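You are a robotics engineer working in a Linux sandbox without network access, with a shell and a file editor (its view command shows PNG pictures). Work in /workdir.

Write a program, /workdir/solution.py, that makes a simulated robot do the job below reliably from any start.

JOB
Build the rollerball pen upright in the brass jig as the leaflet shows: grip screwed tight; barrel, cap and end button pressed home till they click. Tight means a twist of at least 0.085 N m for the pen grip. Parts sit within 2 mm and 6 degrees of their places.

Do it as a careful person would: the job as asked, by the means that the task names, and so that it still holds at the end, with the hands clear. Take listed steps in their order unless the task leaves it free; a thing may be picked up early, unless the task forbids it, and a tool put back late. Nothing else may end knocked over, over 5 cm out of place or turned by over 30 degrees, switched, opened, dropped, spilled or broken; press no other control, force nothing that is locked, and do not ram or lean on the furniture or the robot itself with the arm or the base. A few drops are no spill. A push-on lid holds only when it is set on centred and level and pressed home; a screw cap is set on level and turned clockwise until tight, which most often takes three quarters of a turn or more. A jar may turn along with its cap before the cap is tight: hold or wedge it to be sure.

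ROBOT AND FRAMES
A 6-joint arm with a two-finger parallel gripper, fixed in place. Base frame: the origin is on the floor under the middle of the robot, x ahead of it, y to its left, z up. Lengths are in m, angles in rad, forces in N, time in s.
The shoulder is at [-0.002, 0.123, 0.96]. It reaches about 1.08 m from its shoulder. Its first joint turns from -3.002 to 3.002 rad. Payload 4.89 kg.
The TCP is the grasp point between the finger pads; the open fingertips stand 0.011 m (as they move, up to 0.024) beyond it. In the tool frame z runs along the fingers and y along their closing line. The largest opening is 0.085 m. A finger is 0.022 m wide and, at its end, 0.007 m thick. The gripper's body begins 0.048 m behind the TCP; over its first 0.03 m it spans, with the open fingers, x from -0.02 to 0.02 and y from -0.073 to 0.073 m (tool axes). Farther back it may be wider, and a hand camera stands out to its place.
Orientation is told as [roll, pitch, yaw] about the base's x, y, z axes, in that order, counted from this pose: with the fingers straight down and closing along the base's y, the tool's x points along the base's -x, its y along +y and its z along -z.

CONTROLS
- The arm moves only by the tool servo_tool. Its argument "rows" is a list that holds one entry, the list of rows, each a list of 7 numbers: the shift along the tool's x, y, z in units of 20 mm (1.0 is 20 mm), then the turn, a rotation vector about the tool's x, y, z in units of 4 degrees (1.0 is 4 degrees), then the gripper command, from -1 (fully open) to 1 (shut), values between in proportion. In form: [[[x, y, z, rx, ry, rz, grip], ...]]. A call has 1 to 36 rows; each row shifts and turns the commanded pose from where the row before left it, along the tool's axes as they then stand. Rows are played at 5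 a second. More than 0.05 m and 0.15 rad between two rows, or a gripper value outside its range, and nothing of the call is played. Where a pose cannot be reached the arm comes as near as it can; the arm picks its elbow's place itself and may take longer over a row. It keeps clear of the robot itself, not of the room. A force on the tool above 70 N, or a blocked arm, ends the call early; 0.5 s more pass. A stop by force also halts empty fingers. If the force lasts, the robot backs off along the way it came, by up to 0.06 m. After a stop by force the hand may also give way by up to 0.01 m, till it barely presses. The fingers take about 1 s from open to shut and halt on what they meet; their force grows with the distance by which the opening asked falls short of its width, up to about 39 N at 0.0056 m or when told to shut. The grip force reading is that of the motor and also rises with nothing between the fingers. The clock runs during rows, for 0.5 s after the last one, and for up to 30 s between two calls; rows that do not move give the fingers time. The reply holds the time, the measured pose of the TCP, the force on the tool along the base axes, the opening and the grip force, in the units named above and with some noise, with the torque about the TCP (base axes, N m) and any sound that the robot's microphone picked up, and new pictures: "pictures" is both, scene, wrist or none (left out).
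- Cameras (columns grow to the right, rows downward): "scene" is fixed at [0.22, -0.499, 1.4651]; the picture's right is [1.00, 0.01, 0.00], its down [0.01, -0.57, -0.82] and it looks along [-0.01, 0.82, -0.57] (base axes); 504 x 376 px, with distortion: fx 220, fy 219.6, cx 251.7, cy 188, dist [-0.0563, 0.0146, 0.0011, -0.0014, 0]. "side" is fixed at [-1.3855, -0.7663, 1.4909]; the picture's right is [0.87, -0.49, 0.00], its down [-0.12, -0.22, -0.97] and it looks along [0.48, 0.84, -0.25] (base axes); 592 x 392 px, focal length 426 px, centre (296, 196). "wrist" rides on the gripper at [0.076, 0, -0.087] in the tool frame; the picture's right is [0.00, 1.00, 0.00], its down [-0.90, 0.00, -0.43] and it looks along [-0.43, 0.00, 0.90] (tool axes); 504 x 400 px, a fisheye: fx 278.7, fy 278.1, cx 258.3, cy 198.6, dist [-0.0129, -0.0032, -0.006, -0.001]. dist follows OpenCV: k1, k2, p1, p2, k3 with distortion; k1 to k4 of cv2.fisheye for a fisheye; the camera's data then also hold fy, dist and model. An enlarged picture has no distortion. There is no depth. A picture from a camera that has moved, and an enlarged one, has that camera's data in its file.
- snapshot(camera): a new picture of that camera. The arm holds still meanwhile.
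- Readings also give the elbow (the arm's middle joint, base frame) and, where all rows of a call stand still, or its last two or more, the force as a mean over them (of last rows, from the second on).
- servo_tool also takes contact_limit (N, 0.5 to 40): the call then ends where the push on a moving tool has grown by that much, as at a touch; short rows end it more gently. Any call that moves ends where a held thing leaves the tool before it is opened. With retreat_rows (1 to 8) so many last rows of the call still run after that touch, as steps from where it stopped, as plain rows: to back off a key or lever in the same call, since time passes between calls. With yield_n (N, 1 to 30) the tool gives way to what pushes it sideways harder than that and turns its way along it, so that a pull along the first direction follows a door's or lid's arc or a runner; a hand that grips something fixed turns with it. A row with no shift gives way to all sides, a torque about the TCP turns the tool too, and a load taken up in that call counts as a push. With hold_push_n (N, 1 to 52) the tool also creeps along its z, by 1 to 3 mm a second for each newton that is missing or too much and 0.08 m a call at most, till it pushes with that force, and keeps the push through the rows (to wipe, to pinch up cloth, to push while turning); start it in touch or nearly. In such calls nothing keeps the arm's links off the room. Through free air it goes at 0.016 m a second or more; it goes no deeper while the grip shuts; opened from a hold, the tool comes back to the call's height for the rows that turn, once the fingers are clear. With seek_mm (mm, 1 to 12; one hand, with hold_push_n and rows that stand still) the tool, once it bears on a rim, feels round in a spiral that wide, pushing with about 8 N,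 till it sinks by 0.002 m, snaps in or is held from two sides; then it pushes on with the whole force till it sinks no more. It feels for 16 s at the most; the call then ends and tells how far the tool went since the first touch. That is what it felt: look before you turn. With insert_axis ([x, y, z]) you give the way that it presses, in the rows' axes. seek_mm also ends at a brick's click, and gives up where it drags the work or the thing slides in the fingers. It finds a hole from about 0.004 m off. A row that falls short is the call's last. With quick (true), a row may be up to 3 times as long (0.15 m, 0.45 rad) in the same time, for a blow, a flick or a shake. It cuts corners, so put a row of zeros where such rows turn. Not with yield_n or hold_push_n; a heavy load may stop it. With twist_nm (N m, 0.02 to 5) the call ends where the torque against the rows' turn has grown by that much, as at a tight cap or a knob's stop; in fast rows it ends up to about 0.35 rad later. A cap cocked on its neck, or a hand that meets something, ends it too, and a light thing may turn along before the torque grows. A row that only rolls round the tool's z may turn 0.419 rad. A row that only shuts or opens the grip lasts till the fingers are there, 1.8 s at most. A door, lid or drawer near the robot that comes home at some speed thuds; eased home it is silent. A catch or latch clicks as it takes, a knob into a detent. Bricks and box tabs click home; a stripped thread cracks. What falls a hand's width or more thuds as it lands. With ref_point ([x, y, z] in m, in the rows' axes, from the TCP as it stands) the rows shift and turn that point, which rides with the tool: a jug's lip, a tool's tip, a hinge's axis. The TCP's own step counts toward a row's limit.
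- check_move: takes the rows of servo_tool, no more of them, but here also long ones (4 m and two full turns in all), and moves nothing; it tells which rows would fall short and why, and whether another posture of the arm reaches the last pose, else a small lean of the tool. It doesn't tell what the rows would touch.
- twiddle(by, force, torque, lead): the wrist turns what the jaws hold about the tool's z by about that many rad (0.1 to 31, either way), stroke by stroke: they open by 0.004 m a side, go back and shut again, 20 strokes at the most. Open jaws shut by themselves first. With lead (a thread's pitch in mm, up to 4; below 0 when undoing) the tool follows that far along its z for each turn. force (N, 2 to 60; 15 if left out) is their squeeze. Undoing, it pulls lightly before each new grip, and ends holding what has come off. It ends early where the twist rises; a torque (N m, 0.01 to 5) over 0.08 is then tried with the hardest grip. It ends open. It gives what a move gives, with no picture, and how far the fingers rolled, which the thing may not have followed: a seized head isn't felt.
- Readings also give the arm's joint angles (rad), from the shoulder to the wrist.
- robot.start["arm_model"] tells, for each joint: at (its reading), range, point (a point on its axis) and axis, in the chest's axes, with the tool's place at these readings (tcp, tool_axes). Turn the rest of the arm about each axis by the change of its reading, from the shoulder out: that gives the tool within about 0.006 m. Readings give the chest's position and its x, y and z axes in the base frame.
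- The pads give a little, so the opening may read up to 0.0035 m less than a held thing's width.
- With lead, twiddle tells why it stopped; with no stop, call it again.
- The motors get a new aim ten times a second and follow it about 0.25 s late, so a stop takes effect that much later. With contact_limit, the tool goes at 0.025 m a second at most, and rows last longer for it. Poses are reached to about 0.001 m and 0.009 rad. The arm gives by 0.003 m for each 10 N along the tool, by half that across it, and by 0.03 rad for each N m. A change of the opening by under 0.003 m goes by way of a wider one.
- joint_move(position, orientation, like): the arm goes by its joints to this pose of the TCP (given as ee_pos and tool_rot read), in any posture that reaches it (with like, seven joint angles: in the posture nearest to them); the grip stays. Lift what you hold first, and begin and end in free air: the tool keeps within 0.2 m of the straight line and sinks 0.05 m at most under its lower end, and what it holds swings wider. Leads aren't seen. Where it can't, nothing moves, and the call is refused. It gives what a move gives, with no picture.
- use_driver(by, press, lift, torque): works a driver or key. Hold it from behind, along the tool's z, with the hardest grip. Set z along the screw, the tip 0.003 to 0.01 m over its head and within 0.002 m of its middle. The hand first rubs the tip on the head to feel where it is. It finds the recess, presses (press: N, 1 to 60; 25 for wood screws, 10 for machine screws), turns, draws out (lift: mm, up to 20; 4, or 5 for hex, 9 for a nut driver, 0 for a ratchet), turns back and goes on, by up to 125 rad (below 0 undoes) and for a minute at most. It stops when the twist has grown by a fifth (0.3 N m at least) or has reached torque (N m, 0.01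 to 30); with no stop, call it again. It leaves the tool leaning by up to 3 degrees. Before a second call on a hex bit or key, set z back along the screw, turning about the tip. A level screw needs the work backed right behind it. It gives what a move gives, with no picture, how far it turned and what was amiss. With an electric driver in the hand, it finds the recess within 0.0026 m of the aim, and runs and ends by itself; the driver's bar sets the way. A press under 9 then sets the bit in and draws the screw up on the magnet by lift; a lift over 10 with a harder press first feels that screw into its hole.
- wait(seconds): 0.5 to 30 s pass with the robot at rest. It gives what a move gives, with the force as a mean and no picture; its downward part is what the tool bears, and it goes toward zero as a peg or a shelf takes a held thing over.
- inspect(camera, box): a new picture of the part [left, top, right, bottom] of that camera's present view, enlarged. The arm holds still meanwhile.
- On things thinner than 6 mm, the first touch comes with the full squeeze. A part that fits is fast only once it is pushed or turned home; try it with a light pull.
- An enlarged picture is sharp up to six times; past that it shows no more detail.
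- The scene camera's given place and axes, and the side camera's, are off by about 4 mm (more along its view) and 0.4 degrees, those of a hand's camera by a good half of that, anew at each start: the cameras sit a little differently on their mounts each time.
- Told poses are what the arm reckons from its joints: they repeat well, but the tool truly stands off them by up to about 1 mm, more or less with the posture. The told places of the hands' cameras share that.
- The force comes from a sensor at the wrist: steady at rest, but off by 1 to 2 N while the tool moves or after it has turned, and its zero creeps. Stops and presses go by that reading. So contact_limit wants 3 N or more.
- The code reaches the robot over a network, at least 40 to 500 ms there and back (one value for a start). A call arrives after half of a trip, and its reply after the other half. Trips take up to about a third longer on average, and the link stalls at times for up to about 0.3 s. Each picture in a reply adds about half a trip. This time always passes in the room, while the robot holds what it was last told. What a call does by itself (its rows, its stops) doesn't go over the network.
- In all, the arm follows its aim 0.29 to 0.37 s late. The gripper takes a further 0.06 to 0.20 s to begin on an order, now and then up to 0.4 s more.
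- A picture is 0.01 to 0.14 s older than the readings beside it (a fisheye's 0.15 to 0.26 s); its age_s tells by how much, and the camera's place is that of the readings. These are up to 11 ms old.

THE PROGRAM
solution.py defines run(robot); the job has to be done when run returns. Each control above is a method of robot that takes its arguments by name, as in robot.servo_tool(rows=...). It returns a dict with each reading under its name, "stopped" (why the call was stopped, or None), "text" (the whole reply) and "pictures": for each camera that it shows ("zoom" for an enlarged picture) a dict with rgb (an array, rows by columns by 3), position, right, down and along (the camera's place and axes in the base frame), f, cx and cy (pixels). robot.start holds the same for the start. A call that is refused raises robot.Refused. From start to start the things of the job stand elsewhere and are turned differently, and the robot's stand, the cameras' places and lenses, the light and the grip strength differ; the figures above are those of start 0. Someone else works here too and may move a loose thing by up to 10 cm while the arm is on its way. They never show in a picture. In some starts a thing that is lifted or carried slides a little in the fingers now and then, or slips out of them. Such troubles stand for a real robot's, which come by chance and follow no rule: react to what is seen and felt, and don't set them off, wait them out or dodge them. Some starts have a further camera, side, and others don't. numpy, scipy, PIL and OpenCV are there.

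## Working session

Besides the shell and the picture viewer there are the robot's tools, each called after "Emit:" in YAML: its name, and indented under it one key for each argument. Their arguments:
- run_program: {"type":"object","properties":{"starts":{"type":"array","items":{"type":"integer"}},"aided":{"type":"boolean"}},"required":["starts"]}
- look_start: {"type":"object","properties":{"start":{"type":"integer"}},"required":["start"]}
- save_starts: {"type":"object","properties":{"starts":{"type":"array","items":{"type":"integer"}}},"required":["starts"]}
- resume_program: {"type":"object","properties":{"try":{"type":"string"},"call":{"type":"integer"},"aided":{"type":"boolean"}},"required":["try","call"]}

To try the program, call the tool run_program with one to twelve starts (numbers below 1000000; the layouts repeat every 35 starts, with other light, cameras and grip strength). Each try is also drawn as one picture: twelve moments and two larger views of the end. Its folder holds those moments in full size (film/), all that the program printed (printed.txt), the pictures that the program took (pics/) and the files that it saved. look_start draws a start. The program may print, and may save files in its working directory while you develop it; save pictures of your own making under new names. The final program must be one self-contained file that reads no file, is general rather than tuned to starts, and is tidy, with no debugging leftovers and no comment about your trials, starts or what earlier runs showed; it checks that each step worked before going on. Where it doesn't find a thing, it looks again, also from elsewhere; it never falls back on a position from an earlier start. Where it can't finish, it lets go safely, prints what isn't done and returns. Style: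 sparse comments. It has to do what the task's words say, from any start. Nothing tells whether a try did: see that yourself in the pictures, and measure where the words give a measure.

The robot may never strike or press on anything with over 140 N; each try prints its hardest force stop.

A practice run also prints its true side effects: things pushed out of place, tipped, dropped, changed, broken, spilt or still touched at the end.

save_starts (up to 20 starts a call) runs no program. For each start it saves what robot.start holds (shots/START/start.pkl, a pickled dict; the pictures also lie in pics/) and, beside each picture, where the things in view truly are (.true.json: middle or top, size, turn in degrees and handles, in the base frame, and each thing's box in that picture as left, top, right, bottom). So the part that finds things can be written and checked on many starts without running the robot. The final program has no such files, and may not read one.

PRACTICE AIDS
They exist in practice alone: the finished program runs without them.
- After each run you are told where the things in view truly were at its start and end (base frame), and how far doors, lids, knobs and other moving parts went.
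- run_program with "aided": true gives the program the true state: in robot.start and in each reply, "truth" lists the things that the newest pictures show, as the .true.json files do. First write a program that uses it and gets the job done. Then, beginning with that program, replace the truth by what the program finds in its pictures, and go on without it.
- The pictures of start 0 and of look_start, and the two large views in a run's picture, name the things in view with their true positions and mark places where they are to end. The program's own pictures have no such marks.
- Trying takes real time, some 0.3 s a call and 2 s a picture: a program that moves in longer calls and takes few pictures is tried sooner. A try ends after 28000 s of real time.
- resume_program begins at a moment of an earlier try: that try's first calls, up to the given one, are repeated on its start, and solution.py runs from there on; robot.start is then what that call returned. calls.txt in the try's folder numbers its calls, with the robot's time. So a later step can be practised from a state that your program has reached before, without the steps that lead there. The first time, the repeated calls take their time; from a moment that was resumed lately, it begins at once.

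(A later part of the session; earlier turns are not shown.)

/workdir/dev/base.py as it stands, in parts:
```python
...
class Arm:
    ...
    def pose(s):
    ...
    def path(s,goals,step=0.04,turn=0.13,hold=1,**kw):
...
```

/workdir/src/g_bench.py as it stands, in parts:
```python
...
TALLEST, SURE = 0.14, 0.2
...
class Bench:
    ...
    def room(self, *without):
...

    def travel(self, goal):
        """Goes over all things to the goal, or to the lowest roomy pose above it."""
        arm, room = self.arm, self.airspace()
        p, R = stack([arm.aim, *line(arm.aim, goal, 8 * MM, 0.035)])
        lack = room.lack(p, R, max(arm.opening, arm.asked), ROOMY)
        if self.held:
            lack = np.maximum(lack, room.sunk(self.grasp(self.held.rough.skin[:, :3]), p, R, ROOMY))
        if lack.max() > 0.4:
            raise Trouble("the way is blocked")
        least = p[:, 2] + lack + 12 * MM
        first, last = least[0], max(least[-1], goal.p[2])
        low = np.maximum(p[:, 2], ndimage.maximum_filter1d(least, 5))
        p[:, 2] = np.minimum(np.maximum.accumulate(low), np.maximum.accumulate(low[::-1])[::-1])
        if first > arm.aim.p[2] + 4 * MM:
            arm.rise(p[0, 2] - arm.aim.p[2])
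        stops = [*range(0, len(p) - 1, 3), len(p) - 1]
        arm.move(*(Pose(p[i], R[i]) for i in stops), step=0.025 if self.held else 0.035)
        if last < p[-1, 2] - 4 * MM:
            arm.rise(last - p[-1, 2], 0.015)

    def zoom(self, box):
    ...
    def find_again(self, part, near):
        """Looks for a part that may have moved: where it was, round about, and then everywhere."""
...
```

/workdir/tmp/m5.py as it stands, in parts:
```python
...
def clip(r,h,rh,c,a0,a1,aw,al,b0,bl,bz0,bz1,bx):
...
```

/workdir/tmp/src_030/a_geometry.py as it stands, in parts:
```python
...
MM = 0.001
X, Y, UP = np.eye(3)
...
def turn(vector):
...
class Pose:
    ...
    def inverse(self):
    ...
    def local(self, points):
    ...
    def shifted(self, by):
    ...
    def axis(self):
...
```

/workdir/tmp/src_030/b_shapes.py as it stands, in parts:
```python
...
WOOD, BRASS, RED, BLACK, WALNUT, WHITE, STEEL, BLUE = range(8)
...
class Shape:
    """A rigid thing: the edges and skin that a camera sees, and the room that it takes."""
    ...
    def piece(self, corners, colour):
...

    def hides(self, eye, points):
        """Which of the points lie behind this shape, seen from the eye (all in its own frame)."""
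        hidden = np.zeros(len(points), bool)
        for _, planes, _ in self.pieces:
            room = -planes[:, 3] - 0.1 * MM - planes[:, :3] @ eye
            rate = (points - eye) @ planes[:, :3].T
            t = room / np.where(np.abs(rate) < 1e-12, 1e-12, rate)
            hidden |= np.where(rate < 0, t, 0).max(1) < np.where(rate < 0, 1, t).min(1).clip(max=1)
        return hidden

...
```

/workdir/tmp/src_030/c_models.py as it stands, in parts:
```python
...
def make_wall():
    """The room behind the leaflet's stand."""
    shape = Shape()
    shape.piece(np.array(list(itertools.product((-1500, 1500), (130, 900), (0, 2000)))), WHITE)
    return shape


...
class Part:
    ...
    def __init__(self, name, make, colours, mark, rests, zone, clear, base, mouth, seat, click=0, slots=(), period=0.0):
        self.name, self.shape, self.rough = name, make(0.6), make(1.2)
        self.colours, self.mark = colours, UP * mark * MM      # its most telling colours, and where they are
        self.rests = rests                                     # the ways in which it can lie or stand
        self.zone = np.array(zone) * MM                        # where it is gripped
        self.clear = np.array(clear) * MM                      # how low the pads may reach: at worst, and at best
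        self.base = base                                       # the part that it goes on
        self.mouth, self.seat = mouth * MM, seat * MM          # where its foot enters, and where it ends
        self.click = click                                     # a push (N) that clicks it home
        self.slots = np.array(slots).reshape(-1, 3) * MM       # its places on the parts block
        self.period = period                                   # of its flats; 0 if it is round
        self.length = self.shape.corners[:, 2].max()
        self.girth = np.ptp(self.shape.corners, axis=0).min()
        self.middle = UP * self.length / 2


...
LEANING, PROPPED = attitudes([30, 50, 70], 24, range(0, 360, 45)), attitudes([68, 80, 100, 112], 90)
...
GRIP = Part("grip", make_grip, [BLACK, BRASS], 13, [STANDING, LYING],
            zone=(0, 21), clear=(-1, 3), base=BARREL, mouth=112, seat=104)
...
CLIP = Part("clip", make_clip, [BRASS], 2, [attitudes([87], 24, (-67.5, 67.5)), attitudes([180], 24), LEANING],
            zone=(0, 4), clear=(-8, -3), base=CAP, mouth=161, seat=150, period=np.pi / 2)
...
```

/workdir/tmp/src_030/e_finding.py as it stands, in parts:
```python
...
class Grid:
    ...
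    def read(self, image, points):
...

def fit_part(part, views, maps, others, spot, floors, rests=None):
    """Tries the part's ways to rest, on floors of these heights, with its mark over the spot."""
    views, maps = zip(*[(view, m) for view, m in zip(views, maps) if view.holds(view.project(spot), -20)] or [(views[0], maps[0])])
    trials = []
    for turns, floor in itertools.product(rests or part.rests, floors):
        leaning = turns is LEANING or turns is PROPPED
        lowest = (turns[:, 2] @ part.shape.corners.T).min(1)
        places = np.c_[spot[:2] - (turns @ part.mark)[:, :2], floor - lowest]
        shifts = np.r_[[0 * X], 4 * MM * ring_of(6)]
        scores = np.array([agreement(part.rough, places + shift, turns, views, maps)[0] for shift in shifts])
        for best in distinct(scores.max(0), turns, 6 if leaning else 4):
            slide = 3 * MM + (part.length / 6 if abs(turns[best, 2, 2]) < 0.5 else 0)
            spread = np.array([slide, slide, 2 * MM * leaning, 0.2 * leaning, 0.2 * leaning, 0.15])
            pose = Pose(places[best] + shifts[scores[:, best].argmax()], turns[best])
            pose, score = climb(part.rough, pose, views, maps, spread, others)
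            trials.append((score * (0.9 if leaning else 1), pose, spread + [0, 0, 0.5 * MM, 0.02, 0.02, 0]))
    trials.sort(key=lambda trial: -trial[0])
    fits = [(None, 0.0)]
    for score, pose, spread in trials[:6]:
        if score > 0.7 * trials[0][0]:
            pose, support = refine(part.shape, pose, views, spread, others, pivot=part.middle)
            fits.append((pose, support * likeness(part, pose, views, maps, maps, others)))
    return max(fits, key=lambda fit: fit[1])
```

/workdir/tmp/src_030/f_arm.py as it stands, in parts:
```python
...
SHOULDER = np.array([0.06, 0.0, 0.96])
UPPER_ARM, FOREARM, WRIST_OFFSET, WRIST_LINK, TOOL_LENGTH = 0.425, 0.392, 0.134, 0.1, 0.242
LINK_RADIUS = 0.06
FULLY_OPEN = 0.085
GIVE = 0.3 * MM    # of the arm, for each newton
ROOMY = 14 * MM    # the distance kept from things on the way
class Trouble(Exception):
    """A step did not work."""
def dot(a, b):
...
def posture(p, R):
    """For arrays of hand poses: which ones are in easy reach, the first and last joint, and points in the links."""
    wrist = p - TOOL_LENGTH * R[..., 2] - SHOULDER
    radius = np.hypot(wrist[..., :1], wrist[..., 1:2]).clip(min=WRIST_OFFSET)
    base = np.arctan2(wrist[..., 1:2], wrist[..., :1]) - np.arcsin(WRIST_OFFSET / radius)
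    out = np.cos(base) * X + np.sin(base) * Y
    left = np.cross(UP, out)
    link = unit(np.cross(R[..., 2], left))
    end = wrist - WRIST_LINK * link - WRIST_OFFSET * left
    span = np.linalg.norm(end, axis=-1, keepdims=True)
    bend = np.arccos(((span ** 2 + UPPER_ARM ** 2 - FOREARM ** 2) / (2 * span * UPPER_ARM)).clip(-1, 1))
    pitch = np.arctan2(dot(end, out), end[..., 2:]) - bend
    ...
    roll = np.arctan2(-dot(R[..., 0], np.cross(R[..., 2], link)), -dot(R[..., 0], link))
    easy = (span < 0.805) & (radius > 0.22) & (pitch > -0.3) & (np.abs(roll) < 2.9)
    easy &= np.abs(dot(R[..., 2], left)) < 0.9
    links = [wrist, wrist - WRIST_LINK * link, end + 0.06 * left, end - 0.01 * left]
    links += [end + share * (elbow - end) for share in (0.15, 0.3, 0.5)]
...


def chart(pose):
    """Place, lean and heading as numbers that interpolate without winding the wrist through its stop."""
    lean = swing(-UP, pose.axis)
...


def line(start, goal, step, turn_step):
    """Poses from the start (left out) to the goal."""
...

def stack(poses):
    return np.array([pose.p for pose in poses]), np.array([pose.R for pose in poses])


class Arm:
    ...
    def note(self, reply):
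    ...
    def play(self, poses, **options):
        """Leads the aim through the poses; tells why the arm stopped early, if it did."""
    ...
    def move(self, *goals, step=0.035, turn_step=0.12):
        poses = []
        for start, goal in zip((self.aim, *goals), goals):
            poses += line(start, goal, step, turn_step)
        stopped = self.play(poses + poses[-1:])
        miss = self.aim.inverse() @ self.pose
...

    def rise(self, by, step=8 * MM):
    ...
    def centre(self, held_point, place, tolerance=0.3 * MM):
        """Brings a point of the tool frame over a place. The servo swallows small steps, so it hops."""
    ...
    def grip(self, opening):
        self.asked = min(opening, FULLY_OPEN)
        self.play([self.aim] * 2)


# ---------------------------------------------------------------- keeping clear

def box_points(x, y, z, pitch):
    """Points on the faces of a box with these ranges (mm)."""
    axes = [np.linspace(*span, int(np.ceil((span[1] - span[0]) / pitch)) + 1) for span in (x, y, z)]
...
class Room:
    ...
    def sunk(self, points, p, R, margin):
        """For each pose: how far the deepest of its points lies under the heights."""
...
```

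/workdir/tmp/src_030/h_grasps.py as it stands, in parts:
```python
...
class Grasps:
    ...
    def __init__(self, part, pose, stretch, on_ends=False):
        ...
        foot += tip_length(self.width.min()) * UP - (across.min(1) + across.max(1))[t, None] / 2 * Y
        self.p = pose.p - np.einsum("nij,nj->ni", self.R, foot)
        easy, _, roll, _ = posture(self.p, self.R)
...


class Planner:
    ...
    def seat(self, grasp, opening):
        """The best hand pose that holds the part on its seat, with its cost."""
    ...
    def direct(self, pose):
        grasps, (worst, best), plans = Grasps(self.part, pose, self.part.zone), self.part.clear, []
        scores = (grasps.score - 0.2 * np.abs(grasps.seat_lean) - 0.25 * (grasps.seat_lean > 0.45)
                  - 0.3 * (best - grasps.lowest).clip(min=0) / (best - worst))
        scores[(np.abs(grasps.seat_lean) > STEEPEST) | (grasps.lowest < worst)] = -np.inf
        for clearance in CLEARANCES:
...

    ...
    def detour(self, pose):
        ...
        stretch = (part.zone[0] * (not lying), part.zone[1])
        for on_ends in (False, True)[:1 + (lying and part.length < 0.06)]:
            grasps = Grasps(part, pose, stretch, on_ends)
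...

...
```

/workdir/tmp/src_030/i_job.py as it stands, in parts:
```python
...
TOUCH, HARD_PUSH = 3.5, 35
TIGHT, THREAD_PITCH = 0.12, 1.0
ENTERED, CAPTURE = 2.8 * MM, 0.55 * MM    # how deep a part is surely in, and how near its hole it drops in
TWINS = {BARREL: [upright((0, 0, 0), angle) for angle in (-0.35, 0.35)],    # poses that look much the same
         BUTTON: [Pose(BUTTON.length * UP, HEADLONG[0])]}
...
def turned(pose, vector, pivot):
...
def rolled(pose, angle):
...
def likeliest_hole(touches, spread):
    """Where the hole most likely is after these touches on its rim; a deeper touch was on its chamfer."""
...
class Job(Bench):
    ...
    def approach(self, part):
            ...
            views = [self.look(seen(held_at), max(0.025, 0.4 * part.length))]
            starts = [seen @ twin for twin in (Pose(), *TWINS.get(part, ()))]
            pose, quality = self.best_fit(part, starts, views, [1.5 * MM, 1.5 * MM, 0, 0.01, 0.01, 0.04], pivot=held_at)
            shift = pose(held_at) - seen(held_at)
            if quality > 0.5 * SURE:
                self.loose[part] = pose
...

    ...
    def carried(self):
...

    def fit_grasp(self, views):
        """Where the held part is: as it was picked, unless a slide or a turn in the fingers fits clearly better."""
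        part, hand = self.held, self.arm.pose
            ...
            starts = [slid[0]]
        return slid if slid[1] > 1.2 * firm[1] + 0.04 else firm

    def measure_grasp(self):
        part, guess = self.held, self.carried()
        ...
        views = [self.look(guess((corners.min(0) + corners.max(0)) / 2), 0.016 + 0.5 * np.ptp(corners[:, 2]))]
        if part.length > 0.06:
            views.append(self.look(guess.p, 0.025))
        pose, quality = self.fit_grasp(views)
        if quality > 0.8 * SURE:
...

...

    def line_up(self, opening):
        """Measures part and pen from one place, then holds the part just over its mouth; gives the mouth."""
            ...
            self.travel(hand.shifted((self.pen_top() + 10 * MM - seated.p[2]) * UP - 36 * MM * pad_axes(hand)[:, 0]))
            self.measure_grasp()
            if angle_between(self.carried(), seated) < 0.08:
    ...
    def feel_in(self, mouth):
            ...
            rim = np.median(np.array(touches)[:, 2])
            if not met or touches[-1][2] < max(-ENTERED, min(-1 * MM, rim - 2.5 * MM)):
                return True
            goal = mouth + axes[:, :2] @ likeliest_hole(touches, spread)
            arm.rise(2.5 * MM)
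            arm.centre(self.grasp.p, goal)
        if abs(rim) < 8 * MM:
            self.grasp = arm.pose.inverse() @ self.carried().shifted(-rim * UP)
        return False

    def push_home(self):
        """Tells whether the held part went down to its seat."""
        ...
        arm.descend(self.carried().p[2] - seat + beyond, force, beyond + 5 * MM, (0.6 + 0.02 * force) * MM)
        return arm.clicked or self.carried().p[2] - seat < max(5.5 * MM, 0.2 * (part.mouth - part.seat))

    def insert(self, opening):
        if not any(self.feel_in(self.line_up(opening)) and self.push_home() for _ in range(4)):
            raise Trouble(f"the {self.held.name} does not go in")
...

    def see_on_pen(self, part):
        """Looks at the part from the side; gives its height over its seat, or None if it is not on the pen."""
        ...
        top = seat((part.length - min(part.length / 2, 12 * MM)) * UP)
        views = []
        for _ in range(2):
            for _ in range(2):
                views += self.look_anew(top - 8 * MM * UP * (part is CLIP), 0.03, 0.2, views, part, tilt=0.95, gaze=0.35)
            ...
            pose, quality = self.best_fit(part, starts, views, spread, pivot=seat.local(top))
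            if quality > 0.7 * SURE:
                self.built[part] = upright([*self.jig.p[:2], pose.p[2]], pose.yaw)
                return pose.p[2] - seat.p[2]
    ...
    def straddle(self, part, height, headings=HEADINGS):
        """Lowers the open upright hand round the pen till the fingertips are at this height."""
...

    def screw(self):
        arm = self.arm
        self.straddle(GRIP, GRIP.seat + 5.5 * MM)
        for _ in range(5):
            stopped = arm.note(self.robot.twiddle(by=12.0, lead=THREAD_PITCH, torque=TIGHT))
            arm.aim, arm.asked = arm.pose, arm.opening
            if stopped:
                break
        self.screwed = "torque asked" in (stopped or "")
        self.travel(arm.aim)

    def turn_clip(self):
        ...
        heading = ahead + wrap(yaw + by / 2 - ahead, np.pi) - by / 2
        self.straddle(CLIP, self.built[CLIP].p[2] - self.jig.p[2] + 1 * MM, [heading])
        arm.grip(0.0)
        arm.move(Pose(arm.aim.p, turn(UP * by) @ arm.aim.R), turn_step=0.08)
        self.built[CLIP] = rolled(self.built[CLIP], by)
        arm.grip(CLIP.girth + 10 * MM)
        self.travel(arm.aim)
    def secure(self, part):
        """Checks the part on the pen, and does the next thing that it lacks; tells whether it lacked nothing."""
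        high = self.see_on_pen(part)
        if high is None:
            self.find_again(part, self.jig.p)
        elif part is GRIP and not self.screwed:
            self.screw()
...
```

```bash
cd /workdir; cat dev/off.py dev/offv.py tools/rep.py tools/res.sh; cat tmp/h5.py tmp/h6.py tmp/p4.py tmp/w1.py
```

```text
# offline helpers
import sys,os,glob,pickle,time; sys.path.insert(0,'/workdir/tools')
for f in sorted(glob.glob('/workdir/src/*.py')): exec(compile(open(f).read(),f,'exec'))
from truth import truth
np.set_printoptions(precision=2,suppress=True,linewidth=160)
def data(run):
    d=f'/workdir/runs/{run}/'
    D=pickle.load(open(d+'log.pkl','rb')) if os.path.exists(d+'log.pkl') else dict(truth={})
    if os.path.exists(d+'views.pkl'):
        D['log']=[]
        with open(d+'views.pkl','rb') as f:
            while f.peek(1): D['log'].append(pickle.load(f))
        D.update(cp=D['log'][0]['cp'],cR=D['log'][0]['cR'])
    return D
STARTS=[35,36,37,39,42,47,55,57,59,61,63,65]
def alltruth(s,D):
    T=truth(s); T.update(D['truth']); return T
def montage(ims,out='/workdir/tmp/m.png',cols=4,size=378):
    M=np.zeros(((len(ims)+cols-1)//cols*size,cols*size,3),np.uint8)
    for k,i in enumerate(ims):
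        if i.ndim==2: i=np.dstack([i]*3)
        s=size/max(i.shape[:2]); i=cv2.resize(np.clip(i,0,255).astype(np.uint8),None,fx=s,fy=s,interpolation=cv2.INTER_AREA if s<1 else cv2.INTER_LINEAR)[:size,:size]
        M[k//cols*size:k//cols*size+i.shape[0],k%cols*size:k%cols*size+i.shape[1]]=i[...,::-1]
    cv2.imwrite(out,M)
def views(run,balance=('side',1),error=None):
    D=data(run); e=D['log'][0]; w=D['wrist']
    eye=Eye(w,Pose()); eye.mount=Pose(D['cp'],D['cR'])
    if error is not None: eye.error=np.array(error)*1e-3
    V=[]
    for e in D['log']:
        if e['pic'].get('model')=='fisheye': continue
        v=View(e['pic'],Pose(e['p'],e['R']),e['w'],eye); v.tag=e['tag']; V.append(v)
    if balance:
        eye.balance([v for v in V if v.tag==balance[0]][balance[1]])
        for v in V: v.classify()
    return V
def draw(v,items,col=(0,255,255),crop=None):
    im=v.rgb.copy(); k=1.0; o=np.zeros(2)
    if crop is not None:
        c=v.project(crop[0]); h=crop[1]*v.scale(crop[0]); k=200/h; o=c-h
        im=cv2.warpAffine(im,np.array([[k,0,-o[0]*k],[0,k,-o[1]*k]]),(400,400))
    for sh,pose in items:
        P=sh.outline(pose.local(v.camera.p))[0]
        for u in (v.project(pose(P))-o)*k:
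            if abs(u).max()<2000: cv2.circle(im,(int(u[0]*16),int(u[1]*16)),10,col,-1,cv2.LINE_AA,4)
    return im
SH={p.name:p.shape for p in PARTS}; SH.update(jig=JIG,leaflet=LEAFLET,board=BOARD,block=BLOCK)
def load(run,tags=None,only=None):
    D=data(run); eye=Eye(D['log'][0]['pic'],Pose()); eye.mount=Pose(D['cp'],D['cR']); eye.error=D['log'][-1]['error']; eye.gain=D['log'][-1]['gain']; V=[]
    for i,e in enumerate(D['log']):
        if tags and e['tag'] not in tags: continue
        if only is not None and i not in only: continue
        v=View(e['pic'],Pose(e['p'],e['R']),e['w'],eye); v.tag=e['tag']; v.index=i; v.part=e.get('part'); v.truth={t['name']:t for t in e['truth'] or []}
        v.things={n:Pose(*p) for n,p in e['things'].items()}
        if e['held']: v.things[e['held'][0]]=v.hand@Pose(*e['held'][1:])
        V.append(v)
    return V,D
def overlay(v,things=None,crop=None): return draw(v,[(SH[n],p) for n,p in (things or v.things).items()],crop=crop)
TN={'barrel':'pen barrel','refill':'ink refill','trim ring':'trim ring','grip':'pen grip','cap':'pen cap','clip':'pocket clip','end button':'end button'}
def bench(V,fix):
    b=Bench.__new__(Bench); b.eye=V[0].eye; b.jig=fix['jig']; b.fixtures={JIG:fix['jig'],LEAFLET:fix['leaflet'],WALL:fix['leaflet']}
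    if 'board' in fix: b.fixtures[BOARD]=fix['board']
    if 'block' in fix: b.fixtures[BLOCK]=fix['block']
    b.loose={}; b.built={}; b.held=None; b.surveyed=True
    return b
def perr(part,pose,t):
    "error of the bounding box middle against truth (mm), tilt found, tilt true"
    if pose is None or t is None: return None
    c=pose((part.shape.corners.min(0)+part.shape.corners.max(0))/2)
    return ((c-t['centre'])*1e3).round(1), round(np.degrees(np.arccos(pose.axis[2].clip(-1,1)))), t['tilt']
from multiprocessing import Pool
cv2.setNumThreads(1)
def fixtures(run): return {n:Pose(*p) for n,p in pickle.load(open('/workdir/tmp/fix2.pkl','rb'))[run].items()}
def runtruth(run,D):
    T=truth(int(run.split('start')[1])); T.update(D['truth']); return T
def runlist(pat): return [os.path.basename(r) for r in sorted(glob.glob('/workdir/runs/'+pat)) if not r.endswith('start72')]

BYNAME={p.name:p for p in PARTS}
class FakeArm: pass
def job_at(v,e):
    "a Job in the state logged with a view"
    j=Job.__new__(Job); j.eye=v.eye; th={n:Pose(*p) for n,p in e['things'].items()}; j.jig=th['jig']
    j.fixtures={JIG:th['jig'],LEAFLET:th['leaflet'],WALL:th['leaflet'],BOARD:th['board'],BLOCK:th['block']}
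    j.built={BYNAME[n]:th[n] for n in e['built']}; j.loose={p:th[p.name] for p in PARTS if p.name in th and p not in j.built}
    j.held=BYNAME[e['held'][0]] if e['held'] else None; j.grasp=Pose(*e['held'][1:]) if e['held'] else None
    j.arm=FakeArm(); j.arm.pose=j.arm.aim=v.hand; j.arm.opening=v.opening; j.detours=collections.Counter()
    return j
def groups(V,D):
    "consecutive views with the same tag"
    out=[]
    for v in V:
        if out and out[-1][-1].tag==v.tag and out[-1][-1].index==v.index-1 and D['log'][v.index]['part']==D['log'][v.index-1]['part'] and (v.tag!='measure_grasp' or np.allclose(v.hand.p,out[-1][-1].hand.p,atol=5e-4)): out[-1].append(v)
        else: out.append([v])
    return out
def done_runs(*pats): return [r for pat in pats for r in runlist(pat) if os.path.exists(f'/workdir/runs/{r}/log.pkl')]
"""short report of runs: python3 tools/rep.py 027"""
import sys,glob,re,os
for d in sorted(glob.glob(f'/workdir/runs/{sys.argv[1]}*'),key=lambda d:(d.split('/')[-1][:3],int(d.split('start')[1]))):
    if not os.path.exists(d+'/say.txt'): continue
    L=open(d+'/say.txt').read().split('\n'); s=int(d.split('start')[1]); out=[]; part='survey'; hops={}; odd=[]
    for l in L:
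        t=l.partition('] ')[2].strip(); at=l.partition(']')[0][1:]
        if t.startswith('=='): part=t[3:].split()[-1]
        if re.match(r'descend [\d.]+ 3.5 met',t): hops[part]=hops.get(part,0)+1
        m=re.match(r'fit (\w+) q ([\d.]+) moved \[(.*?)\]',t)
        if m:
            mv=max(abs(float(x)) for x in m[3].split())
            if float(m[2])<0.2 or (mv>2.5 and not (m[1]=='see_on_pen' and part=='grip' and mv<4.5)): odd.append(f'{at} {part}: {t[:150]}')
        if ('RAISED' in t and t.split()[0] not in ('mount',)) or t.startswith(('!!','feel_in False','press_on 35','put_down')) or (t.startswith('*') and 'snap' not in t and 'torque asked' not in t) or 'Traceback' in l or 'Error' in l:
            odd.append(f'{at} {part}: {t[:170] or l[:170]}')
    end=[l for l in L if 'end cpu' in l]
    pr=open(d+'/printed.txt').read() if os.path.exists(d+'/printed.txt') else ''
    print(f"## {os.path.basename(d)} (L{s%35}) {'FAIL' if 'Not done' in pr or 'Error' in pr else 'ok'} {end[0] if end else ''} blocks {hops} turns {sum('] ' in l and l.endswith(' turn_clip') for l in L)}")
    n=int(sys.argv[2]) if len(sys.argv)>2 else 8
    for o in odd[:n]: print('   ',re.sub(r' +',' ',o))
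    if len(odd)>n: print('    ...',len(odd)-n,'more')
# tools/res.sh 028_start152 "end button" [count] [extra files]: builds a resuming solution.py and prints the call to resume at
cd /workdir; printf "\nRUN, PART, COUNT = '%s', '%s', %s\n" "$1" "$2" "${3:-9}" > tmp/cfg.py
cat src/*.py dev/log.py dev/resume.py tmp/cfg.py "${@:4}" > solution.py; python3 -m py_compile solution.py
python3 -c "
import pickle; print({n:c for n,c,s in pickle.load(open('runs/$1/log.pkl','rb'))['events']})"
import sys
exec(open('/workdir/dev/off.py').read()); exec(open('/workdir/dev/offv.py').read())
name=sys.argv[1]; pats=sys.argv[2].split(',')
def one(run):
    V,D=load(run,tags=['measure_grasp']); out=[]; lastpick=None
    for g in groups(V,D):
        e=D['log'][g[0].index]
        if not e['held'] or e['held'][0]!=name: continue
        if D['log'][g[0].index-1]['tag']!='approach': continue
        j=job_at(g[0],e); part=j.held
        pose,q=j.fit_grasp(g)
        im=draw(g[-1],[(part.shape,pose)],crop=(pose(part.zone.mean()*UP*(part.length<0.05)-0.008*UP*(part is CLIP)),float(os.environ.get("CR",0.024))))
        cv2.putText(im,f"{run[9:]} {q:.2f}",(4,20),cv2.FONT_HERSHEY_SIMPLEX,.7,(0,255,0),2)
        d=(pose.p-j.carried().p)@pad_axes(j.arm.pose)*1e3
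        out.append((im,f"{run[4:]} v{g[0].index+1} q {q:.2f} moved {d} {perr(part,pose,g[0].truth.get(TN[name]))}"))
    return out
with Pool(2) as P: R=sum(P.map(one,done_runs(*pats)),[])
for r in R: print(r[1])
montage([r[0] for r in R],cols=4,size=380)
import sys
exec(open('/workdir/dev/off.py').read()); exec(open('/workdir/dev/offv.py').read())
pats=sys.argv[1].split(',')
def bf(self, part, starts, views, spread, **options):
    others = self.things(part)
    maps, rest = [view.evidence for view in views], [view.unexplained(others) for view in views]
    fits = [refine(part.shape, start, views, spread, others, **options) for start in starts]
    fits = [(pose, support * (.4+.6*likeness(part, pose, views, maps, rest, others)), support) for pose, support in fits]
    b=max([(fits[0][0], 1.15 * fits[0][1], fits[0][2]), *fits[1:]], key=lambda fit: fit[1])
    REC.append(b); return b[:2]
Job.best_fit=bf
REC=[]
def one(run):
    V,D=load(run,tags=['measure_grasp']); out=[]
    for g in groups(V,D):
        e=D['log'][g[0].index]
        if not e['held']: continue
        if D['log'][g[0].index-1]['tag']!='approach': continue
        j=job_at(g[0],e); part=j.held; REC.clear()
        pose,q=j.fit_grasp(g)
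        f,s=REC[0],REC[-1]
        d=lambda p:((p.p-j.carried().p)@pad_axes(j.arm.pose)*1e3).round(1)
        out.append(f"{part.name:10s} {run[4:]:9s} v{g[0].index+1} firm q {f[1]:.2f} s {f[2]:.2f} {d(f[0])} slid q {s[1]:.2f} s {s[2]:.2f} {d(s[0])} {'SLID' if pose is s[0] else ''}")
    return out
with Pool(2) as P: R=sum(P.map(one,done_runs(*pats)),[])
for r in sorted(R): print(r)
# planner on dropped parts: random lying poses around the work area
exec(open('/workdir/dev/off.py').read()); exec(open('/workdir/dev/offv.py').read())
names=sys.argv[1].split(','); N=int(sys.argv[2])
def job(run):
    D=data(run); V,_=load(run,only=[0]); ev={n:s for n,c,s in D['events']}; rng=np.random.default_rng(int(run.split('start')[1])); out=[]
    for name in names:
        name,_,how=name.partition(':'); part=[p for p in PARTS if name in p.name][0]
        if part.name not in ev: continue
        j=job_at(V[0],ev[part.name]); src=j.loose[part].p
        for k in range(N):
            for _ in range(200):
                R=turn(UP*rng.uniform(0,6.3))@(turn(Y*np.pi/2) if how=='' else turn(Y*np.pi) if how=='h' else np.eye(3))
                if part is CLIP and how=='': R=part.rests[0][rng.integers(48)]
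                c=j.jig.p+(src-j.jig.p)*rng.uniform(0,1)+rng.normal(size=3)*0.04
                p=np.r_[(c-R@part.middle)[:2],j.jig.p[2]-(part.shape.corners@R.T)[:,2].min()]; pose=Pose(p,R)
                if j.room(part).heights(pose(part.rough.skin[:,:3]),1*MM).max()<j.jig.p[2]+1e-4: break
            j.loose[part]=pose; t=time.time()
            try:
                pl=Planner(j,part).plan(pose,True); ln=lambda h:round(np.degrees(np.arcsin(-h.R[2,0])))
                out.append((name+how,'direct' if pl.direct else 'detour',pl.score,ln(pl.hand),ln(pl.goal),time.time()-t))
            except Trouble: out.append((name+how,'fail',0,0,0,time.time()-t)); 
            if out[-1][1]=='fail' and len(sys.argv)>3: print(run,name,(j.jig.local(pose(part.middle))*1e3).round(),round(np.degrees(bearing(j.jig.R.T@pose.axis))))
    return out
with Pool(2) as P: R=sum(P.map(job,done_runs('028*')),[])
for n in dict.fromkeys(r[0] for r in R):
    r=[x for x in R if x[0]==n]; print(n,collections.Counter(x[1] for x in r),'tmax %.1f'%max(x[5] for x in r))
    print('   ',' '.join('%s%.2f:%d>%d'%('D' if x[1]=='detour' else '',x[2],x[3],x[4]) for x in r[:14] if x[1]!='fail'))
import sys
exec(open('/workdir/dev/off.py').read()); exec(open('/workdir/dev/offv.py').read())
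run=sys.argv[1]; idx=[int(a)-1 for a in sys.argv[2].split(',')]
V,D=load(run,only=idx); ims=[]
for v in V:
    e=D['log'][v.index]; nxt=D['log'][min(v.index+1,len(D['log'])-1)]
    v.eye.error=e['error']
    im=overlay(v) if len(sys.argv)>3 else v.rgb.clip(0,255).astype(np.uint8).copy()
    cv2.putText(im,f"{v.index+1} {v.tag} {e['part']}",(4,16),cv2.FONT_HERSHEY_SIMPLEX,.55,(0,255,0),2); ims.append(im)
    print(v.index+1,v.tag,'roll',np.degrees(posture(v.hand.p,v.hand.R)[2]).round())
montage(ims,cols=min(4,len(ims)),size=378 if len(ims)>2 else 504)
```

```bash
cd /workdir; cp -r src tmp/src_035pre; python3 - <<'EOF'
import re
def sub(f, a, b, n=1):
    s=open(f).read(); assert s.count(a)>=1, (f,a); 
    if n==1: assert s.count(a)==1, (f,a,s.count(a))
    open(f,'w').write(s.replace(a,b))
F='src/f_arm.py'
sub(F,'''LINK_RADIUS = 0.06
''','''LINK_RADIUS, EASY_SPAN, FULL_SPAN = 0.06, 0.805, 0.812
CAMERA = np.array([0.076, 0.0, -0.087])
''')
sub(F,'easy = (span < 0.805)','easy = (span < EASY_SPAN)')
sub(F,'links = [wrist, wrist - WRIST_LINK * link, end + 0.06 * left, end - 0.01 * left]','links = [end, wrist, wrist - WRIST_LINK * link, end + 0.06 * left]')
sub(F,'''def chart(pose):''','''def drawn_in(p, R):
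    """The hand places, drawn level towards the shoulder where they are out of reach."""
    _, base, _, links = posture(p, R)
    out, end = np.cos(base)[..., None] * X + np.sin(base)[..., None] * Y, links[..., 0, :] - SHOULDER
    return p - out * (dot(end, out) - np.sqrt((FULL_SPAN ** 2 - end[..., 2:] ** 2).clip(min=0))).clip(min=0)


def chart(pose):''')
sub(F,'''def stack(poses):''','''def path(poses, step, turn_step):
    return [pose for start, goal in zip(poses, poses[1:]) for pose in line(start, goal, step, turn_step)]


def stack(poses):''')
sub(F,'''        poses = []
        for start, goal in zip((self.aim, *goals), goals):
            poses += line(start, goal, step, turn_step)
        stopped''','''        p, R = stack(path([self.aim, *goals], step, turn_step))
        poses = path([self.aim, *map(Pose, drawn_in(p, R), R)], 0.045, 0.14)
        stopped''')
F='src/g_bench.py'
sub(F,'''        lack = room.lack(p, R, max(arm.opening, arm.asked), ROOMY)
        if self.held:
            lack = np.maximum(lack, room.sunk(self.grasp(self.held.rough.skin[:, :3]), p, R, ROOMY))
        if lack.max() > 0.4:
            raise Trouble("the way is blocked")
        least = p[:, 2] + lack + 12 * MM
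        first, last = least[0], max(least[-1], goal.p[2])
        low = np.maximum(p[:, 2], ndimage.maximum_filter1d(least, 5))
        p[:, 2] = np.minimum(np.maximum.accumulate(low), np.maximum.accumulate(low[::-1])[::-1])
        if first > arm.aim.p[2] + 4 * MM:
            arm.rise(p[0, 2] - arm.aim.p[2])
        stops = [*range(0, len(p) - 1, 3), len(p) - 1]
        arm.move(*(Pose(p[i], R[i]) for i in stops), step=0.025 if self.held else 0.035)
        if last < p[-1, 2] - 4 * MM:
            arm.rise(last - p[-1, 2], 0.015)
''','''        least = self.clear_heights(room, p, R)
        first, last = least[0], max(least[-1], goal.p[2])
        for _ in range(2):
            low = np.maximum(p[:, 2], ndimage.maximum_filter1d(least, 5))
            p[:, 2] = np.minimum(np.maximum.accumulate(low), np.maximum.accumulate(low[::-1])[::-1])
            least = self.clear_heights(room, drawn_in(p, R), R)
        if p[:, 2].max() > max(arm.aim.p[2], goal.p[2]) + 0.4:
            raise Trouble("the way is blocked")
        if first > arm.aim.p[2] + 4 * MM:
            arm.move(Pose(p[0], R[0]), step=8 * MM)
        stops = [*range(0, len(p) - 1, 3), len(p) - 1]
        arm.move(*(Pose(p[i], R[i]) for i in stops), step=0.025 if self.held else 0.035)
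        if last < p[-1, 2] - 4 * MM:
            arm.move(*line(Pose(p[-1], goal.R), Pose([*goal.p[:2], last], goal.R), 0.012, 1), step=0.02)
''')
sub(F,'''    def travel(self, goal):''','''    def clear_heights(self, room, p, R):
        """For each hand pose: the least height at which the hand and what it holds have room."""
        lack = room.lack(p, R, max(self.arm.opening, self.arm.asked), ROOMY)
        if self.held:
            lack = np.maximum(lack, room.sunk(self.grasp(self.held.rough.skin[:, :3]), p, R, ROOMY))
        return p[:, 2] + lack + 12 * MM

    def travel(self, goal):''')
F='src/h_grasps.py'
sub(F,'''        self.p = pose.p - np.einsum''','''        self.sight = self.seat_lean + np.arctan2(CAMERA[0] - foot[:, 0], foot[:, 2] - CAMERA[2])
        self.p = pose.p - np.einsum''')
sub(F,'''        scores = (grasps.score - 0.2 * np.abs(grasps.seat_lean) - 0.25 * (grasps.seat_lean > 0.45)
                  - 0.3 * (best - grasps.lowest).clip(min=0) / (best - worst))
''','''        scores = grasps.score - 0.2 * np.abs(grasps.seat_lean) - 0.3 * (best - grasps.lowest).clip(min=0) / (best - worst)
        scores -= 0.25 * (grasps.sight > 1.1) + 0.5 * (grasps.sight < 0.2) * (self.part.length > 0.06)    # hard to measure
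''')
F='src/i_job.py'
sub(F,'''TIGHT, THREAD_PITCH = 0.12, 1.0
''','''SNUG, TIGHT, THREAD_PITCH = 0.12, 0.2, 1.0
''')
sub(F,'''    def screw(self):
        arm = self.arm
        self.straddle(GRIP, GRIP.seat + 5.5 * MM)
        for _ in range(5):
            stopped = arm.note(self.robot.twiddle(by=12.0, lead=THREAD_PITCH, torque=TIGHT))
            arm.aim, arm.asked = arm.pose, arm.opening
            if stopped:
                break
        self.screwed = "torque asked" in (stopped or "")
        self.travel(arm.aim)
''','''    def screw(self):
        arm = self.arm
        self.straddle(GRIP, GRIP.seat + 5.5 * MM)
        stopped = next(filter(None, (arm.twiddle(12.0, SNUG) for _ in range(4))), "")
        self.screwed = "torque asked" in stopped
        for _ in range(2 * self.screwed):
            arm.twiddle(0.8, TIGHT)
        self.travel(arm.aim)
''')
sub(F,'''SNUG, TIGHT, THREAD_PITCH = 0.12, 0.2, 1.0
''','''SNUG, TIGHT = 0.12, 0.2
''')
sub('src/f_arm.py','''        self.play([self.aim] * 2)
''','''        self.play([self.aim] * 2)

    def twiddle(self, by, torque):
        stopped = self.note(self.robot.twiddle(by=by, lead=THREAD_PITCH, torque=torque))
        self.aim, self.asked = self.pose, self.opening
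        return stopped
''')
sub('src/f_arm.py','''FULLY_OPEN = 0.085
''','''FULLY_OPEN, THREAD_PITCH = 0.085, 1.0
''')
sub(F,'''        self.straddle(CLIP, self.built[CLIP].p[2] - self.jig.p[2] + 1 * MM, [heading])
        arm.grip(0.0)
        arm.move(Pose(arm.aim.p, turn(UP * by) @ arm.aim.R), turn_step=0.08)
        self.built[CLIP] = rolled(self.built[CLIP], by)
''','''        self.straddle(CLIP, CLIP.seat - 0.5 * MM, [heading])
        arm.grip(0.0)
        if arm.opening > CLIP.girth - 2.5 * MM:
            arm.move(Pose(arm.aim.p, turn(UP * by) @ arm.aim.R), turn_step=0.08)
            self.built[CLIP] = rolled(self.built[CLIP], by)
''')
sub(F,'''self.carried().p[2] - seat < max(5.5 * MM, 0.2 * (part.mouth - part.seat))''','''self.carried().p[2] - seat < 5.5 * MM''')
EOF
sed -n '/== refill/,/== trim/p' runs/030_start144/say.txt | cut -c1-200 | head -70
```

```text
[121 289s v44] == refill
[121 289s v44]  plan direct 0.97 lean 0 -> 0 open 14.2
[124 297s v45]   fit approach q 1.05 moved [-0.2 -0.3 -0. ] turn [0.2 0.  0. ] err [-0.2  1.4 -0.5] tilt 0/0
[128 306s v45]  picked w 5.9 miss [0.5 0.  0.4]
[130 311s v45]     * servo_tool  stopped in row 9: the held thing left the tool; the commanded pose is now the measured one [0.2, 0.6, 0.2]
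[130 311s v45]  MOVE RAISED a move ended early (stopped in row 9: the held thing left th goal [ 660.2  297.8 1137.5] lean 0 roll -1 easy True miss [-0.4  0.1 -0.5] 0 q [14.9 22.5  0.  63.8 86.8 90.  -
[132 315s v45]  empty_hand
[136 323s v47]   examine refill [659.8 297.9 899. ] -> []
[144 341s v51]   examine refill [745.  382.3 905. ] -> []
[148 349s v53]   examine refill [676.8 362.9 902. ] -> ['refill']
[148 349s v53]   search_everywhere
[148 349s v53]  find_again refill err [-0.2 -2.3  6.4] tilt 82/90
[148 349s v53]  plan direct 0.63 lean 36 -> -46 open 13.9
[151 357s v54]   fit approach q 0.43 moved [-0.5  0.3  0.3] turn [ 0.1 -0.5 -0.7] err [-0.7 -2.   7.7] tilt 83/90
[155 366s v54]  pick RAISED Trouble('the fingers missed the refill')
[158 371s v54]  empty_hand
[163 384s v56]   examine refill [681.8 363.4 902.8] -> ['refill']
[163 384s v56]   search_everywhere
[163 384s v56]  find_again refill err [-1.3  0.9 -1.3] tilt 90/90
[163 384s v56]  plan direct -0.7 lean 36 -> -54 open 13.0
[166 394s v57]   fit approach q 0.79 moved [1.1 0.1 0. ] turn [ 0.  -0.1 -0.1] err [-0.2  1.  -0.9] tilt 90/90
[170 403s v57]  picked w 5.6 miss [-0.1 -0.2  0.3]
[174 410s v59]   fit fit_grasp q 0.11 moved [-0.5  0.9 -0. ] turn [ 0.9 -0.1 -0. ] err [-1.  -0.5  0. ] tilt 1/1
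[174 410s v59]   fit fit_grasp q 0.3 moved [ -1.1 -10.2   2.6] turn [-17.3   0.7   0.1] err [ -1.6 -11.6   2.7] tilt 17/1
[174 410s v59]   fit fit_grasp q 0.28 moved [ 0.  -0.   1.4] turn [ 0.5  0.1 -0. ] err [ -1.6 -11.7   4. ] tilt 17/1
[177 419s v61]   fit fit_grasp q 0.44 moved [-0.4  0.6  0. ] turn [-0.   0.2  0. ] err [-10.9   7.9   0.6] tilt 0/17
[177 419s v61]   fit fit_grasp q 0.42 moved [-0.6  0.5  0.6] turn [-0.2  0.2 -0. ] err [-11.1   7.8   1.2] tilt 0/17
[177 419s v61]   fit fit_grasp q 0.42 moved [-0.   0.   0.7] turn [-0.1 -0.1 -0. ] err [-11.2   7.8   1.8] tilt 0/17
[178 419s v62]   pen off [-0.9  0.1]
[183 430s v62]    descend 5.8 3.5 free foot [ -0.9   0.  114.6] F [-0.2, -0.2, 0.5]
[184 434s v62]     descend 9.6 3.5 free foot [ -0.4   0.2 105.4] F [0.7, -0.2, 0.0]
[184 434s v62]  feel_in True
[185 440s v62]     descend 92.3 4.5 met foot [-1.  -1.1 21.9] F [1.1, 0.1, 0.3]
[192 454s v64]    fit see_on_pen q 0.0 moved [-0.2  0.1  0.2] turn [0. 0. 0.] err [13.  46.7 61.7] tilt 0/90
[197 470s v66]    fit see_on_pen q 0.0 moved [-0.3  0.3  2.4] turn [ 0.1 -0.1 -0. ] err [12.9 46.9 63.9] tilt 0/90
[197 470s v66]  on pen None yaw -74.9
[201 478s v68]   examine refill [625.2 287.6 899. ] -> []
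[209 497s v72]   examine refill [745.  382.3 905. ] -> []
[213 506s v74]   examine refill [661.7 232.6 902. ] -> ['refill']
[213 506s v74]   search_everywhere
[213 506s v74]  find_again refill err [-1.   7.5 -0.8] tilt 90/90
[213 506s v74]  plan direct -0.66 lean 36 -> -54 open 13.0
[216 514s v75]   fit approach q 0.15 moved [ 0.1 -0.2  0.1] turn [-0.  -0.1 -0.3] err [-0.9  7.3 -0.9] tilt 90/90
[218 519s v75]  pick RAISED Trouble('the fingers missed the refill')
[221 524s v75]  empty_hand
[226 536s v77]   examine refill [670.1 230.8 914.4] -> ['refill']
[226 536s v77]   search_everywhere
[226 536s v77]  find_again refill err [-2.3 -3.7 -2.3] tilt 91/90
[226 536s v77]  plan direct 0.28 lean 36 -> -55 open 13.0
[230 545s v78]   fit approach q 0.04 moved [-0.2  0.4  0. ] turn [-0.  -0.  -0.2] err [-2.5 -3.3  0.1] tilt 91/90
[235 557s v80]   examine refill [670.2 229.6 916.5] -> ['refill']
[235 557s v80]   search_everywhere
[235 557s v80]  find_again refill err [-2.   2.8 -0.9] tilt 90/90
[235 557s v80]  plan direct 0.36 lean 45 -> -45 open 12.9
[238 565s v81]   fit approach q 0.35 moved [ 0.8 -1.2  0.1] turn [-0.  -0.3  1.3] err [-1.3  1.6 -0.4] tilt 90/90
[243 575s v81]  picked w 5.6 miss [ 0.1 -0.3  0.1]
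[247 582s v83]   fit fit_grasp q 0.07 moved [-0.1 -0.1  0. ] turn [-0.7  0.1  0. ] err [0.6 2.4 0.8] tilt 1/3
[247 582s v83]   fit fit_grasp q 0.54 moved [-0.7 -6.7  1. ] turn [-12.8   3.2   0. ] err [-0.1 -4.3  1.9] tilt 13/3
[247 582s v83]   fit fit_grasp q 0.57 moved [ 0.4  0.7 -0.3] turn [ 0.8  0.1 -0. ] err [ 0.4 -3.5  1.6] tilt 12/3
[250 589s v85]   fit fit_grasp q 0.38 moved [-0.2  0.5 -0. ] turn [-0.1  0.3  0. ] err [-3.9  0.8  0.5] tilt 0/9
[250 589s v85]   fit fit_grasp q 0.52 moved [-2.2  0.7 -0.2] turn [ 0.1 -0.1  0. ] err [-5.9  1.   0.4] tilt 0/9
[250 589s v85]   fit fit_grasp q 0.65 moved [ 1.  -0.1  0.1] turn [-0.3 -0.6 -0. ] err [-4.9  0.9  0.5] tilt 1/9
[251 589s v86]   pen off [-1.6  0.8]
[255 599s v86]    descend 5.8 3.5 free foot [ -1.7   0.9 114.1] F [0.0, 0.1, -1.3]
[256 603s v86]     descend 9.1 3.5 free foot [ -1.2   0.8 104.9] F [-0.8, -0.9, 1.3]
[256 603s v86]  feel_in True
[257 609s v86]     descend 91.7 4.5 met foot [ 0.4  1.2 29.7] F [0.3, 1.4, -0.3]
[264 622s v88]    fit see_on_pen q 0.15 moved [ 3.1  0.5 -2.4] turn [-2.2 -0.1 -0. ] err [-11.7   1.1   1.1] tilt 2/11
[264 622s v88]  on pen -2.3 yaw -0.0
[264 622s v88] == trim ring
```

```bash
cd /workdir; cat > tools/sub.py <<'EOF'
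def sub(f, a, b):
    f='/workdir/src/'+[n for n in __import__('os').listdir('/workdir/src') if n.startswith(f)][0]
    s=open(f).read(); assert s.count(a)==1, (f,a,s.count(a))
    open(f,'w').write(s.replace(a,b))
EOF
python3 - <<'EOF'
exec(open('/workdir/tools/sub.py').read())
sub('b','''    def hides(self, eye, points):''','''    def gap(self, points):
        """Roughly how near the points come to this shape."""
        return min((points @ planes[:, :3].T + planes[:, 3]).max(1).min() for _, planes, _ in self.pieces)

    def hides(self, eye, points):''')
sub('e','''def fit_part(part, views,''','''def unsupported(part, pose, others):
    """Whether the part's upper half is near nothing that it could lean on."""
    points = pose(part.rough.skin[:, :3])
    upper = points[points[:, 2] > points[:, 2].mean()]
    return all(shape.gap(place.local(upper)) > 4 * MM for shape, place in others)


def fit_part(part, views,''')
sub('e','''            trials.append((score * (0.9 if leaning else 1), pose, spread + [0, 0, 0.5 * MM, 0.02, 0.02, 0]))
''','''            if turns is not PROPPED or not unsupported(part, pose, others):
                trials.append((score * (0.9 if leaning else 1), pose, spread + [0, 0, 0.5 * MM, 0.02, 0.02, 0]))
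''')
sub('c','''    """The room behind the leaflet's stand."""
    shape = Shape()
    shape.piece(np.array(list(itertools.product((-1500, 1500), (130, 900), (0, 2000)))), WHITE)
    return shape
''','''    """The room behind the leaflet's stand, and the row beside it where other things may stand."""
    shape = Shape()
    for x, y, top in (((-1500, 1500), (130, 900), 2000), ((-700, -360), (-96, 130), 270), ((360, 700), (-96, 130), 270)):
        shape.piece(np.array(list(itertools.product(x, y, (0, top)))), WHITE)
    return shape
''')
sub('i','''            starts = [seen @ twin for twin in (Pose(), *TWINS.get(part, ()))]
''','''            starts = [seen @ twin for twin in (Pose(), *TWINS.get(part, ()))]
            if part.slender and abs(seen.axis[2]) < 0.5:
                starts += [turned(seen, UP * by, part.mark) for by in (-0.16, -0.08, 0.08, 0.16)]
''')
sub('c','''        self.middle = UP * self.length / 2
''','''        self.middle, self.slender = UP * self.length / 2, self.length > 0.06
''')
sub('h','(grasps.sight < 0.2) * (self.part.length > 0.06)','(grasps.sight < 0.2) * self.part.slender')
sub('h','(lying and part.length < 0.06)','(lying and not part.slender)')
sub('i','''        if part.length > 0.06:
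''','''        if part.slender:
''')
sub('i','''    def fit_grasp(self, views):
        """Where the held part is: as it was picked, unless a slide or a turn in the fingers fits clearly better."""''','''    def fit_grasp(self, views, better):
        """Where the held part is: as it was picked, unless a slide in the fingers fits so many times better."""''')
sub('i','slid[1] > 1.2 * firm[1] + 0.04','slid[1] > better * firm[1] + 0.04')
sub('i','def measure_grasp(self):','def measure_grasp(self, better):')
sub('i','self.fit_grasp(views)','self.fit_grasp(views, better)')
sub('i','def line_up(self, opening):','def line_up(self, opening, again):')
sub('i','self.measure_grasp()','self.measure_grasp(1.2 if again else 2.0)')
sub('i','self.line_up(opening)) and self.push_home() for _ in range(4)','self.line_up(opening, again)) and self.push_home() for again in range(4)')
sub('i','''            if not met or touches[-1][2] < max(-ENTERED, min(-1 * MM, rim - 2.5 * MM)):
                return True
            goal = mouth + axes[:, :2] @ likeliest_hole(touches, spread)
            arm.rise(2.5 * MM)
            arm.centre(self.grasp.p, goal)
        if abs(rim) < 8 * MM:
            self.grasp = arm.pose.inverse() @ self.carried().shifted(-rim * UP)
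        return False
''','''            entered = not met or touches[-1][2] < max(-ENTERED, min(-1 * MM, rim - 2.5 * MM))
            if entered:
                break
            goal = mouth + axes[:, :2] @ likeliest_hole(touches, spread)
            arm.rise(2.5 * MM)
            arm.centre(self.grasp.p, goal)
        if len(touches) > 2 and abs(rim) < 8 * MM:
            self.grasp = arm.pose.inverse() @ self.carried().shifted(-rim * UP)
        return entered
''')
sub('i','''    def see_on_pen(self, part):''','''    def see_on_pen(self, part, sure=SURE):''')
sub('i','''        views = []
        for _ in range(2):
            for _ in range(2):''','''        views = []
        for least in (1.5 * sure, sure):
            for _ in range(2):''')
sub('i','''            if quality > 0.7 * SURE:
                self.built[part]''','''            if quality > least and np.linalg.norm((pose(seat.local(top)) - top)[:2]) < 5 * MM:
                self.built[part]''')
sub('i','''        high = self.see_on_pen(part)
        if high is None:
            self.find_again(part, self.jig.p)
        elif''','''        high, left = self.see_on_pen(part), self.built[part]
        if high is None:
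            with contextlib.suppress(Trouble):
                self.find_again(part, self.jig.p)
                return False
            self.built[part] = left
            high = self.see_on_pen(part, SURE / 2)
        if high is None:
            del self.built[part]
            raise Trouble(f"the {part.name} is neither on the pen nor anywhere else")
        if''')
EOF
grep -n "grip.*self.screwed\|GRIP and not" src/i_job.py; sed -n '/== clip/,/== end/p' runs/030_start167/say.txt | cut -c1-200 | head -24;  sed -n '/== end/,$p' runs/030_start164/say.txt | cut -c1-200 | head -24
```

```text
298:        if part is GRIP and not self.screwed:
[247 586s v69] == clip
[247 586s v69]  plan RAISED Trouble('the clip cannot be reached')
[249 590s v69]  empty_hand
[253 598s v71]   examine clip [450.5 164.  913.5] -> ['clip']
[253 598s v71]   search_everywhere
[253 598s v71]  find_again clip err [ 0.9  0.2 -0.6] tilt 90/90
[253 598s v71]  plan direct -0.12 lean -54 -> 36 open 25.9
[257 615s v72]   fit approach q 0.72 moved [ 0.5  0.2 -0. ] turn [-0.3 -0.3  0.4] err [ 1.5  0.5 -0.6] tilt 90/90
[262 624s v72]  picked w 17.5 miss [-1.  -0.3  0.6]
[266 633s v73]   fit fit_grasp q 0.46 moved [-0.3  0.4 -0.3] turn [  0.6   1.1 -10.8] err [ 1.3 -0.3  0.6] tilt 1/2
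[266 633s v73]   fit fit_grasp q 0.5 moved [ 0.4  0.9 -0.7] turn [  0.5   2.2 -13.5] err [1.8 0.2 0.2] tilt 2/2
[266 633s v73]   fit fit_grasp q 0.5 moved [ 0.1  0.1 -0.1] turn [-0.   0.2 -0.6] err [1.9 0.4 0.2] tilt 2/2
[268 636s v74]   fit fit_grasp q 0.49 moved [-0.   0.3 -0.1] turn [ 0.2  0.6 -2.8] err [1.  0.  0.3] tilt 1/1
[268 636s v74]   fit fit_grasp q 0.49 moved [ 0.7  0.5 -0.4] turn [ 0.2  1.  -3.3] err [1.6 0.3 0. ] tilt 1/1
[268 636s v74]   fit fit_grasp q 0.49 moved [ 0.   0.1 -0. ] turn [-0.   0.1 -0.6] err [ 1.6  0.4 -0. ] tilt 1/1
[269 636s v75]   pen off [0.3 1.2]
[271 642s v75]    descend 36.8 3.5 free foot [  1.8   3.6 165.9] F [-0.8, 0.1, 0.7]
[275 650s v75]     descend 9.4 3.5 free foot [  0.5   0.6 156.6] F [-0.3, -0.1, 0.9]
[275 650s v75]  feel_in True
[276 653s v75]     descend 9.5 4.5 met foot [  0.2   0.1 151.1] F [-0.2, 0.2, 0.0]
[283 663s v77]    fit see_on_pen q 0.35 moved [-0.9  0.1  0.6] turn [-0.1 -0.2 -8.4] err [0.6 0.1 0. ] tilt 0/0
[283 663s v77]  on pen 0.6 yaw -173.8
[286 669s v78]    pen off [-0.3  0.1]
[293 685s v78]  turn_clip
[416 950s v89] == end button
[416 950s v89]  plan direct 0.61 lean 0 -> 0 open 23.9
[419 959s v90]   fit approach q 0.0 moved [ 0.5 -2.6 -0. ] turn [-0. -0.  0.] err [  3.6 -13.6  16.5] tilt 0/90
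[424 971s v92]   examine end button [578.1 279.  917.5] -> ['end button']
[424 971s v92]   search_everywhere
[424 971s v92]  find_again end button err [-0.8 -0.9 -0.2] tilt 90/90
[424 971s v92]  plan RAISED Trouble('the end button cannot be reached')
[426 975s v92]  empty_hand
[430 983s v94]   examine end button [576.9 282.6 907.8] -> ['end button']
[430 983s v94]   search_everywhere
[430 983s v94]  find_again end button err [-1.1 -0.4  0.2] tilt 88/90
[430 983s v94]  plan DETOUR -0.5 lean 0 -> 0 open 20.4
[433 992s v95]   fit approach q 0.24 moved [ 0.1 -0.5 -0. ] turn [-0.1 -0.  -0.3] err [-1.  -1.  -0.3] tilt 88/90
[436 999s v95]  picked w 15.6 miss [ 0.9  0.2 -0.5]
[439 1010s v95]     descend 14.1 3.5 free foot [63.3 88.2  8.3] F [0.5, 0.4, 2.0]
[442 1015s v95]  put_down
[444 1018s v95]  empty_hand
[449 1029s v97]   examine end button [830.  374.2 907.9] -> ['end button']
[449 1029s v97]   search_everywhere
[449 1029s v97]  find_again end button err [-0.9 -0.4  0.2] tilt 90/90
[449 1029s v97]  plan direct -0.45 lean -36 -> 54 open 23.9
[452 1036s v98]   fit approach q 0.39 moved [0.3 0.2 0. ] turn [0.  0.1 0.3] err [-0.6 -0.3 -0.5] tilt 90/90
[458 1052s v98]  picked w 15.6 miss [0.  0.  0.9]
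[461 1063s v99]   fit fit_grasp q 0.7 moved [ 0.1 -1.  -0.7] turn [ 0.4 -0.5 -0. ] err [ 0.1 -0.7  0.2] tilt 1/2
```

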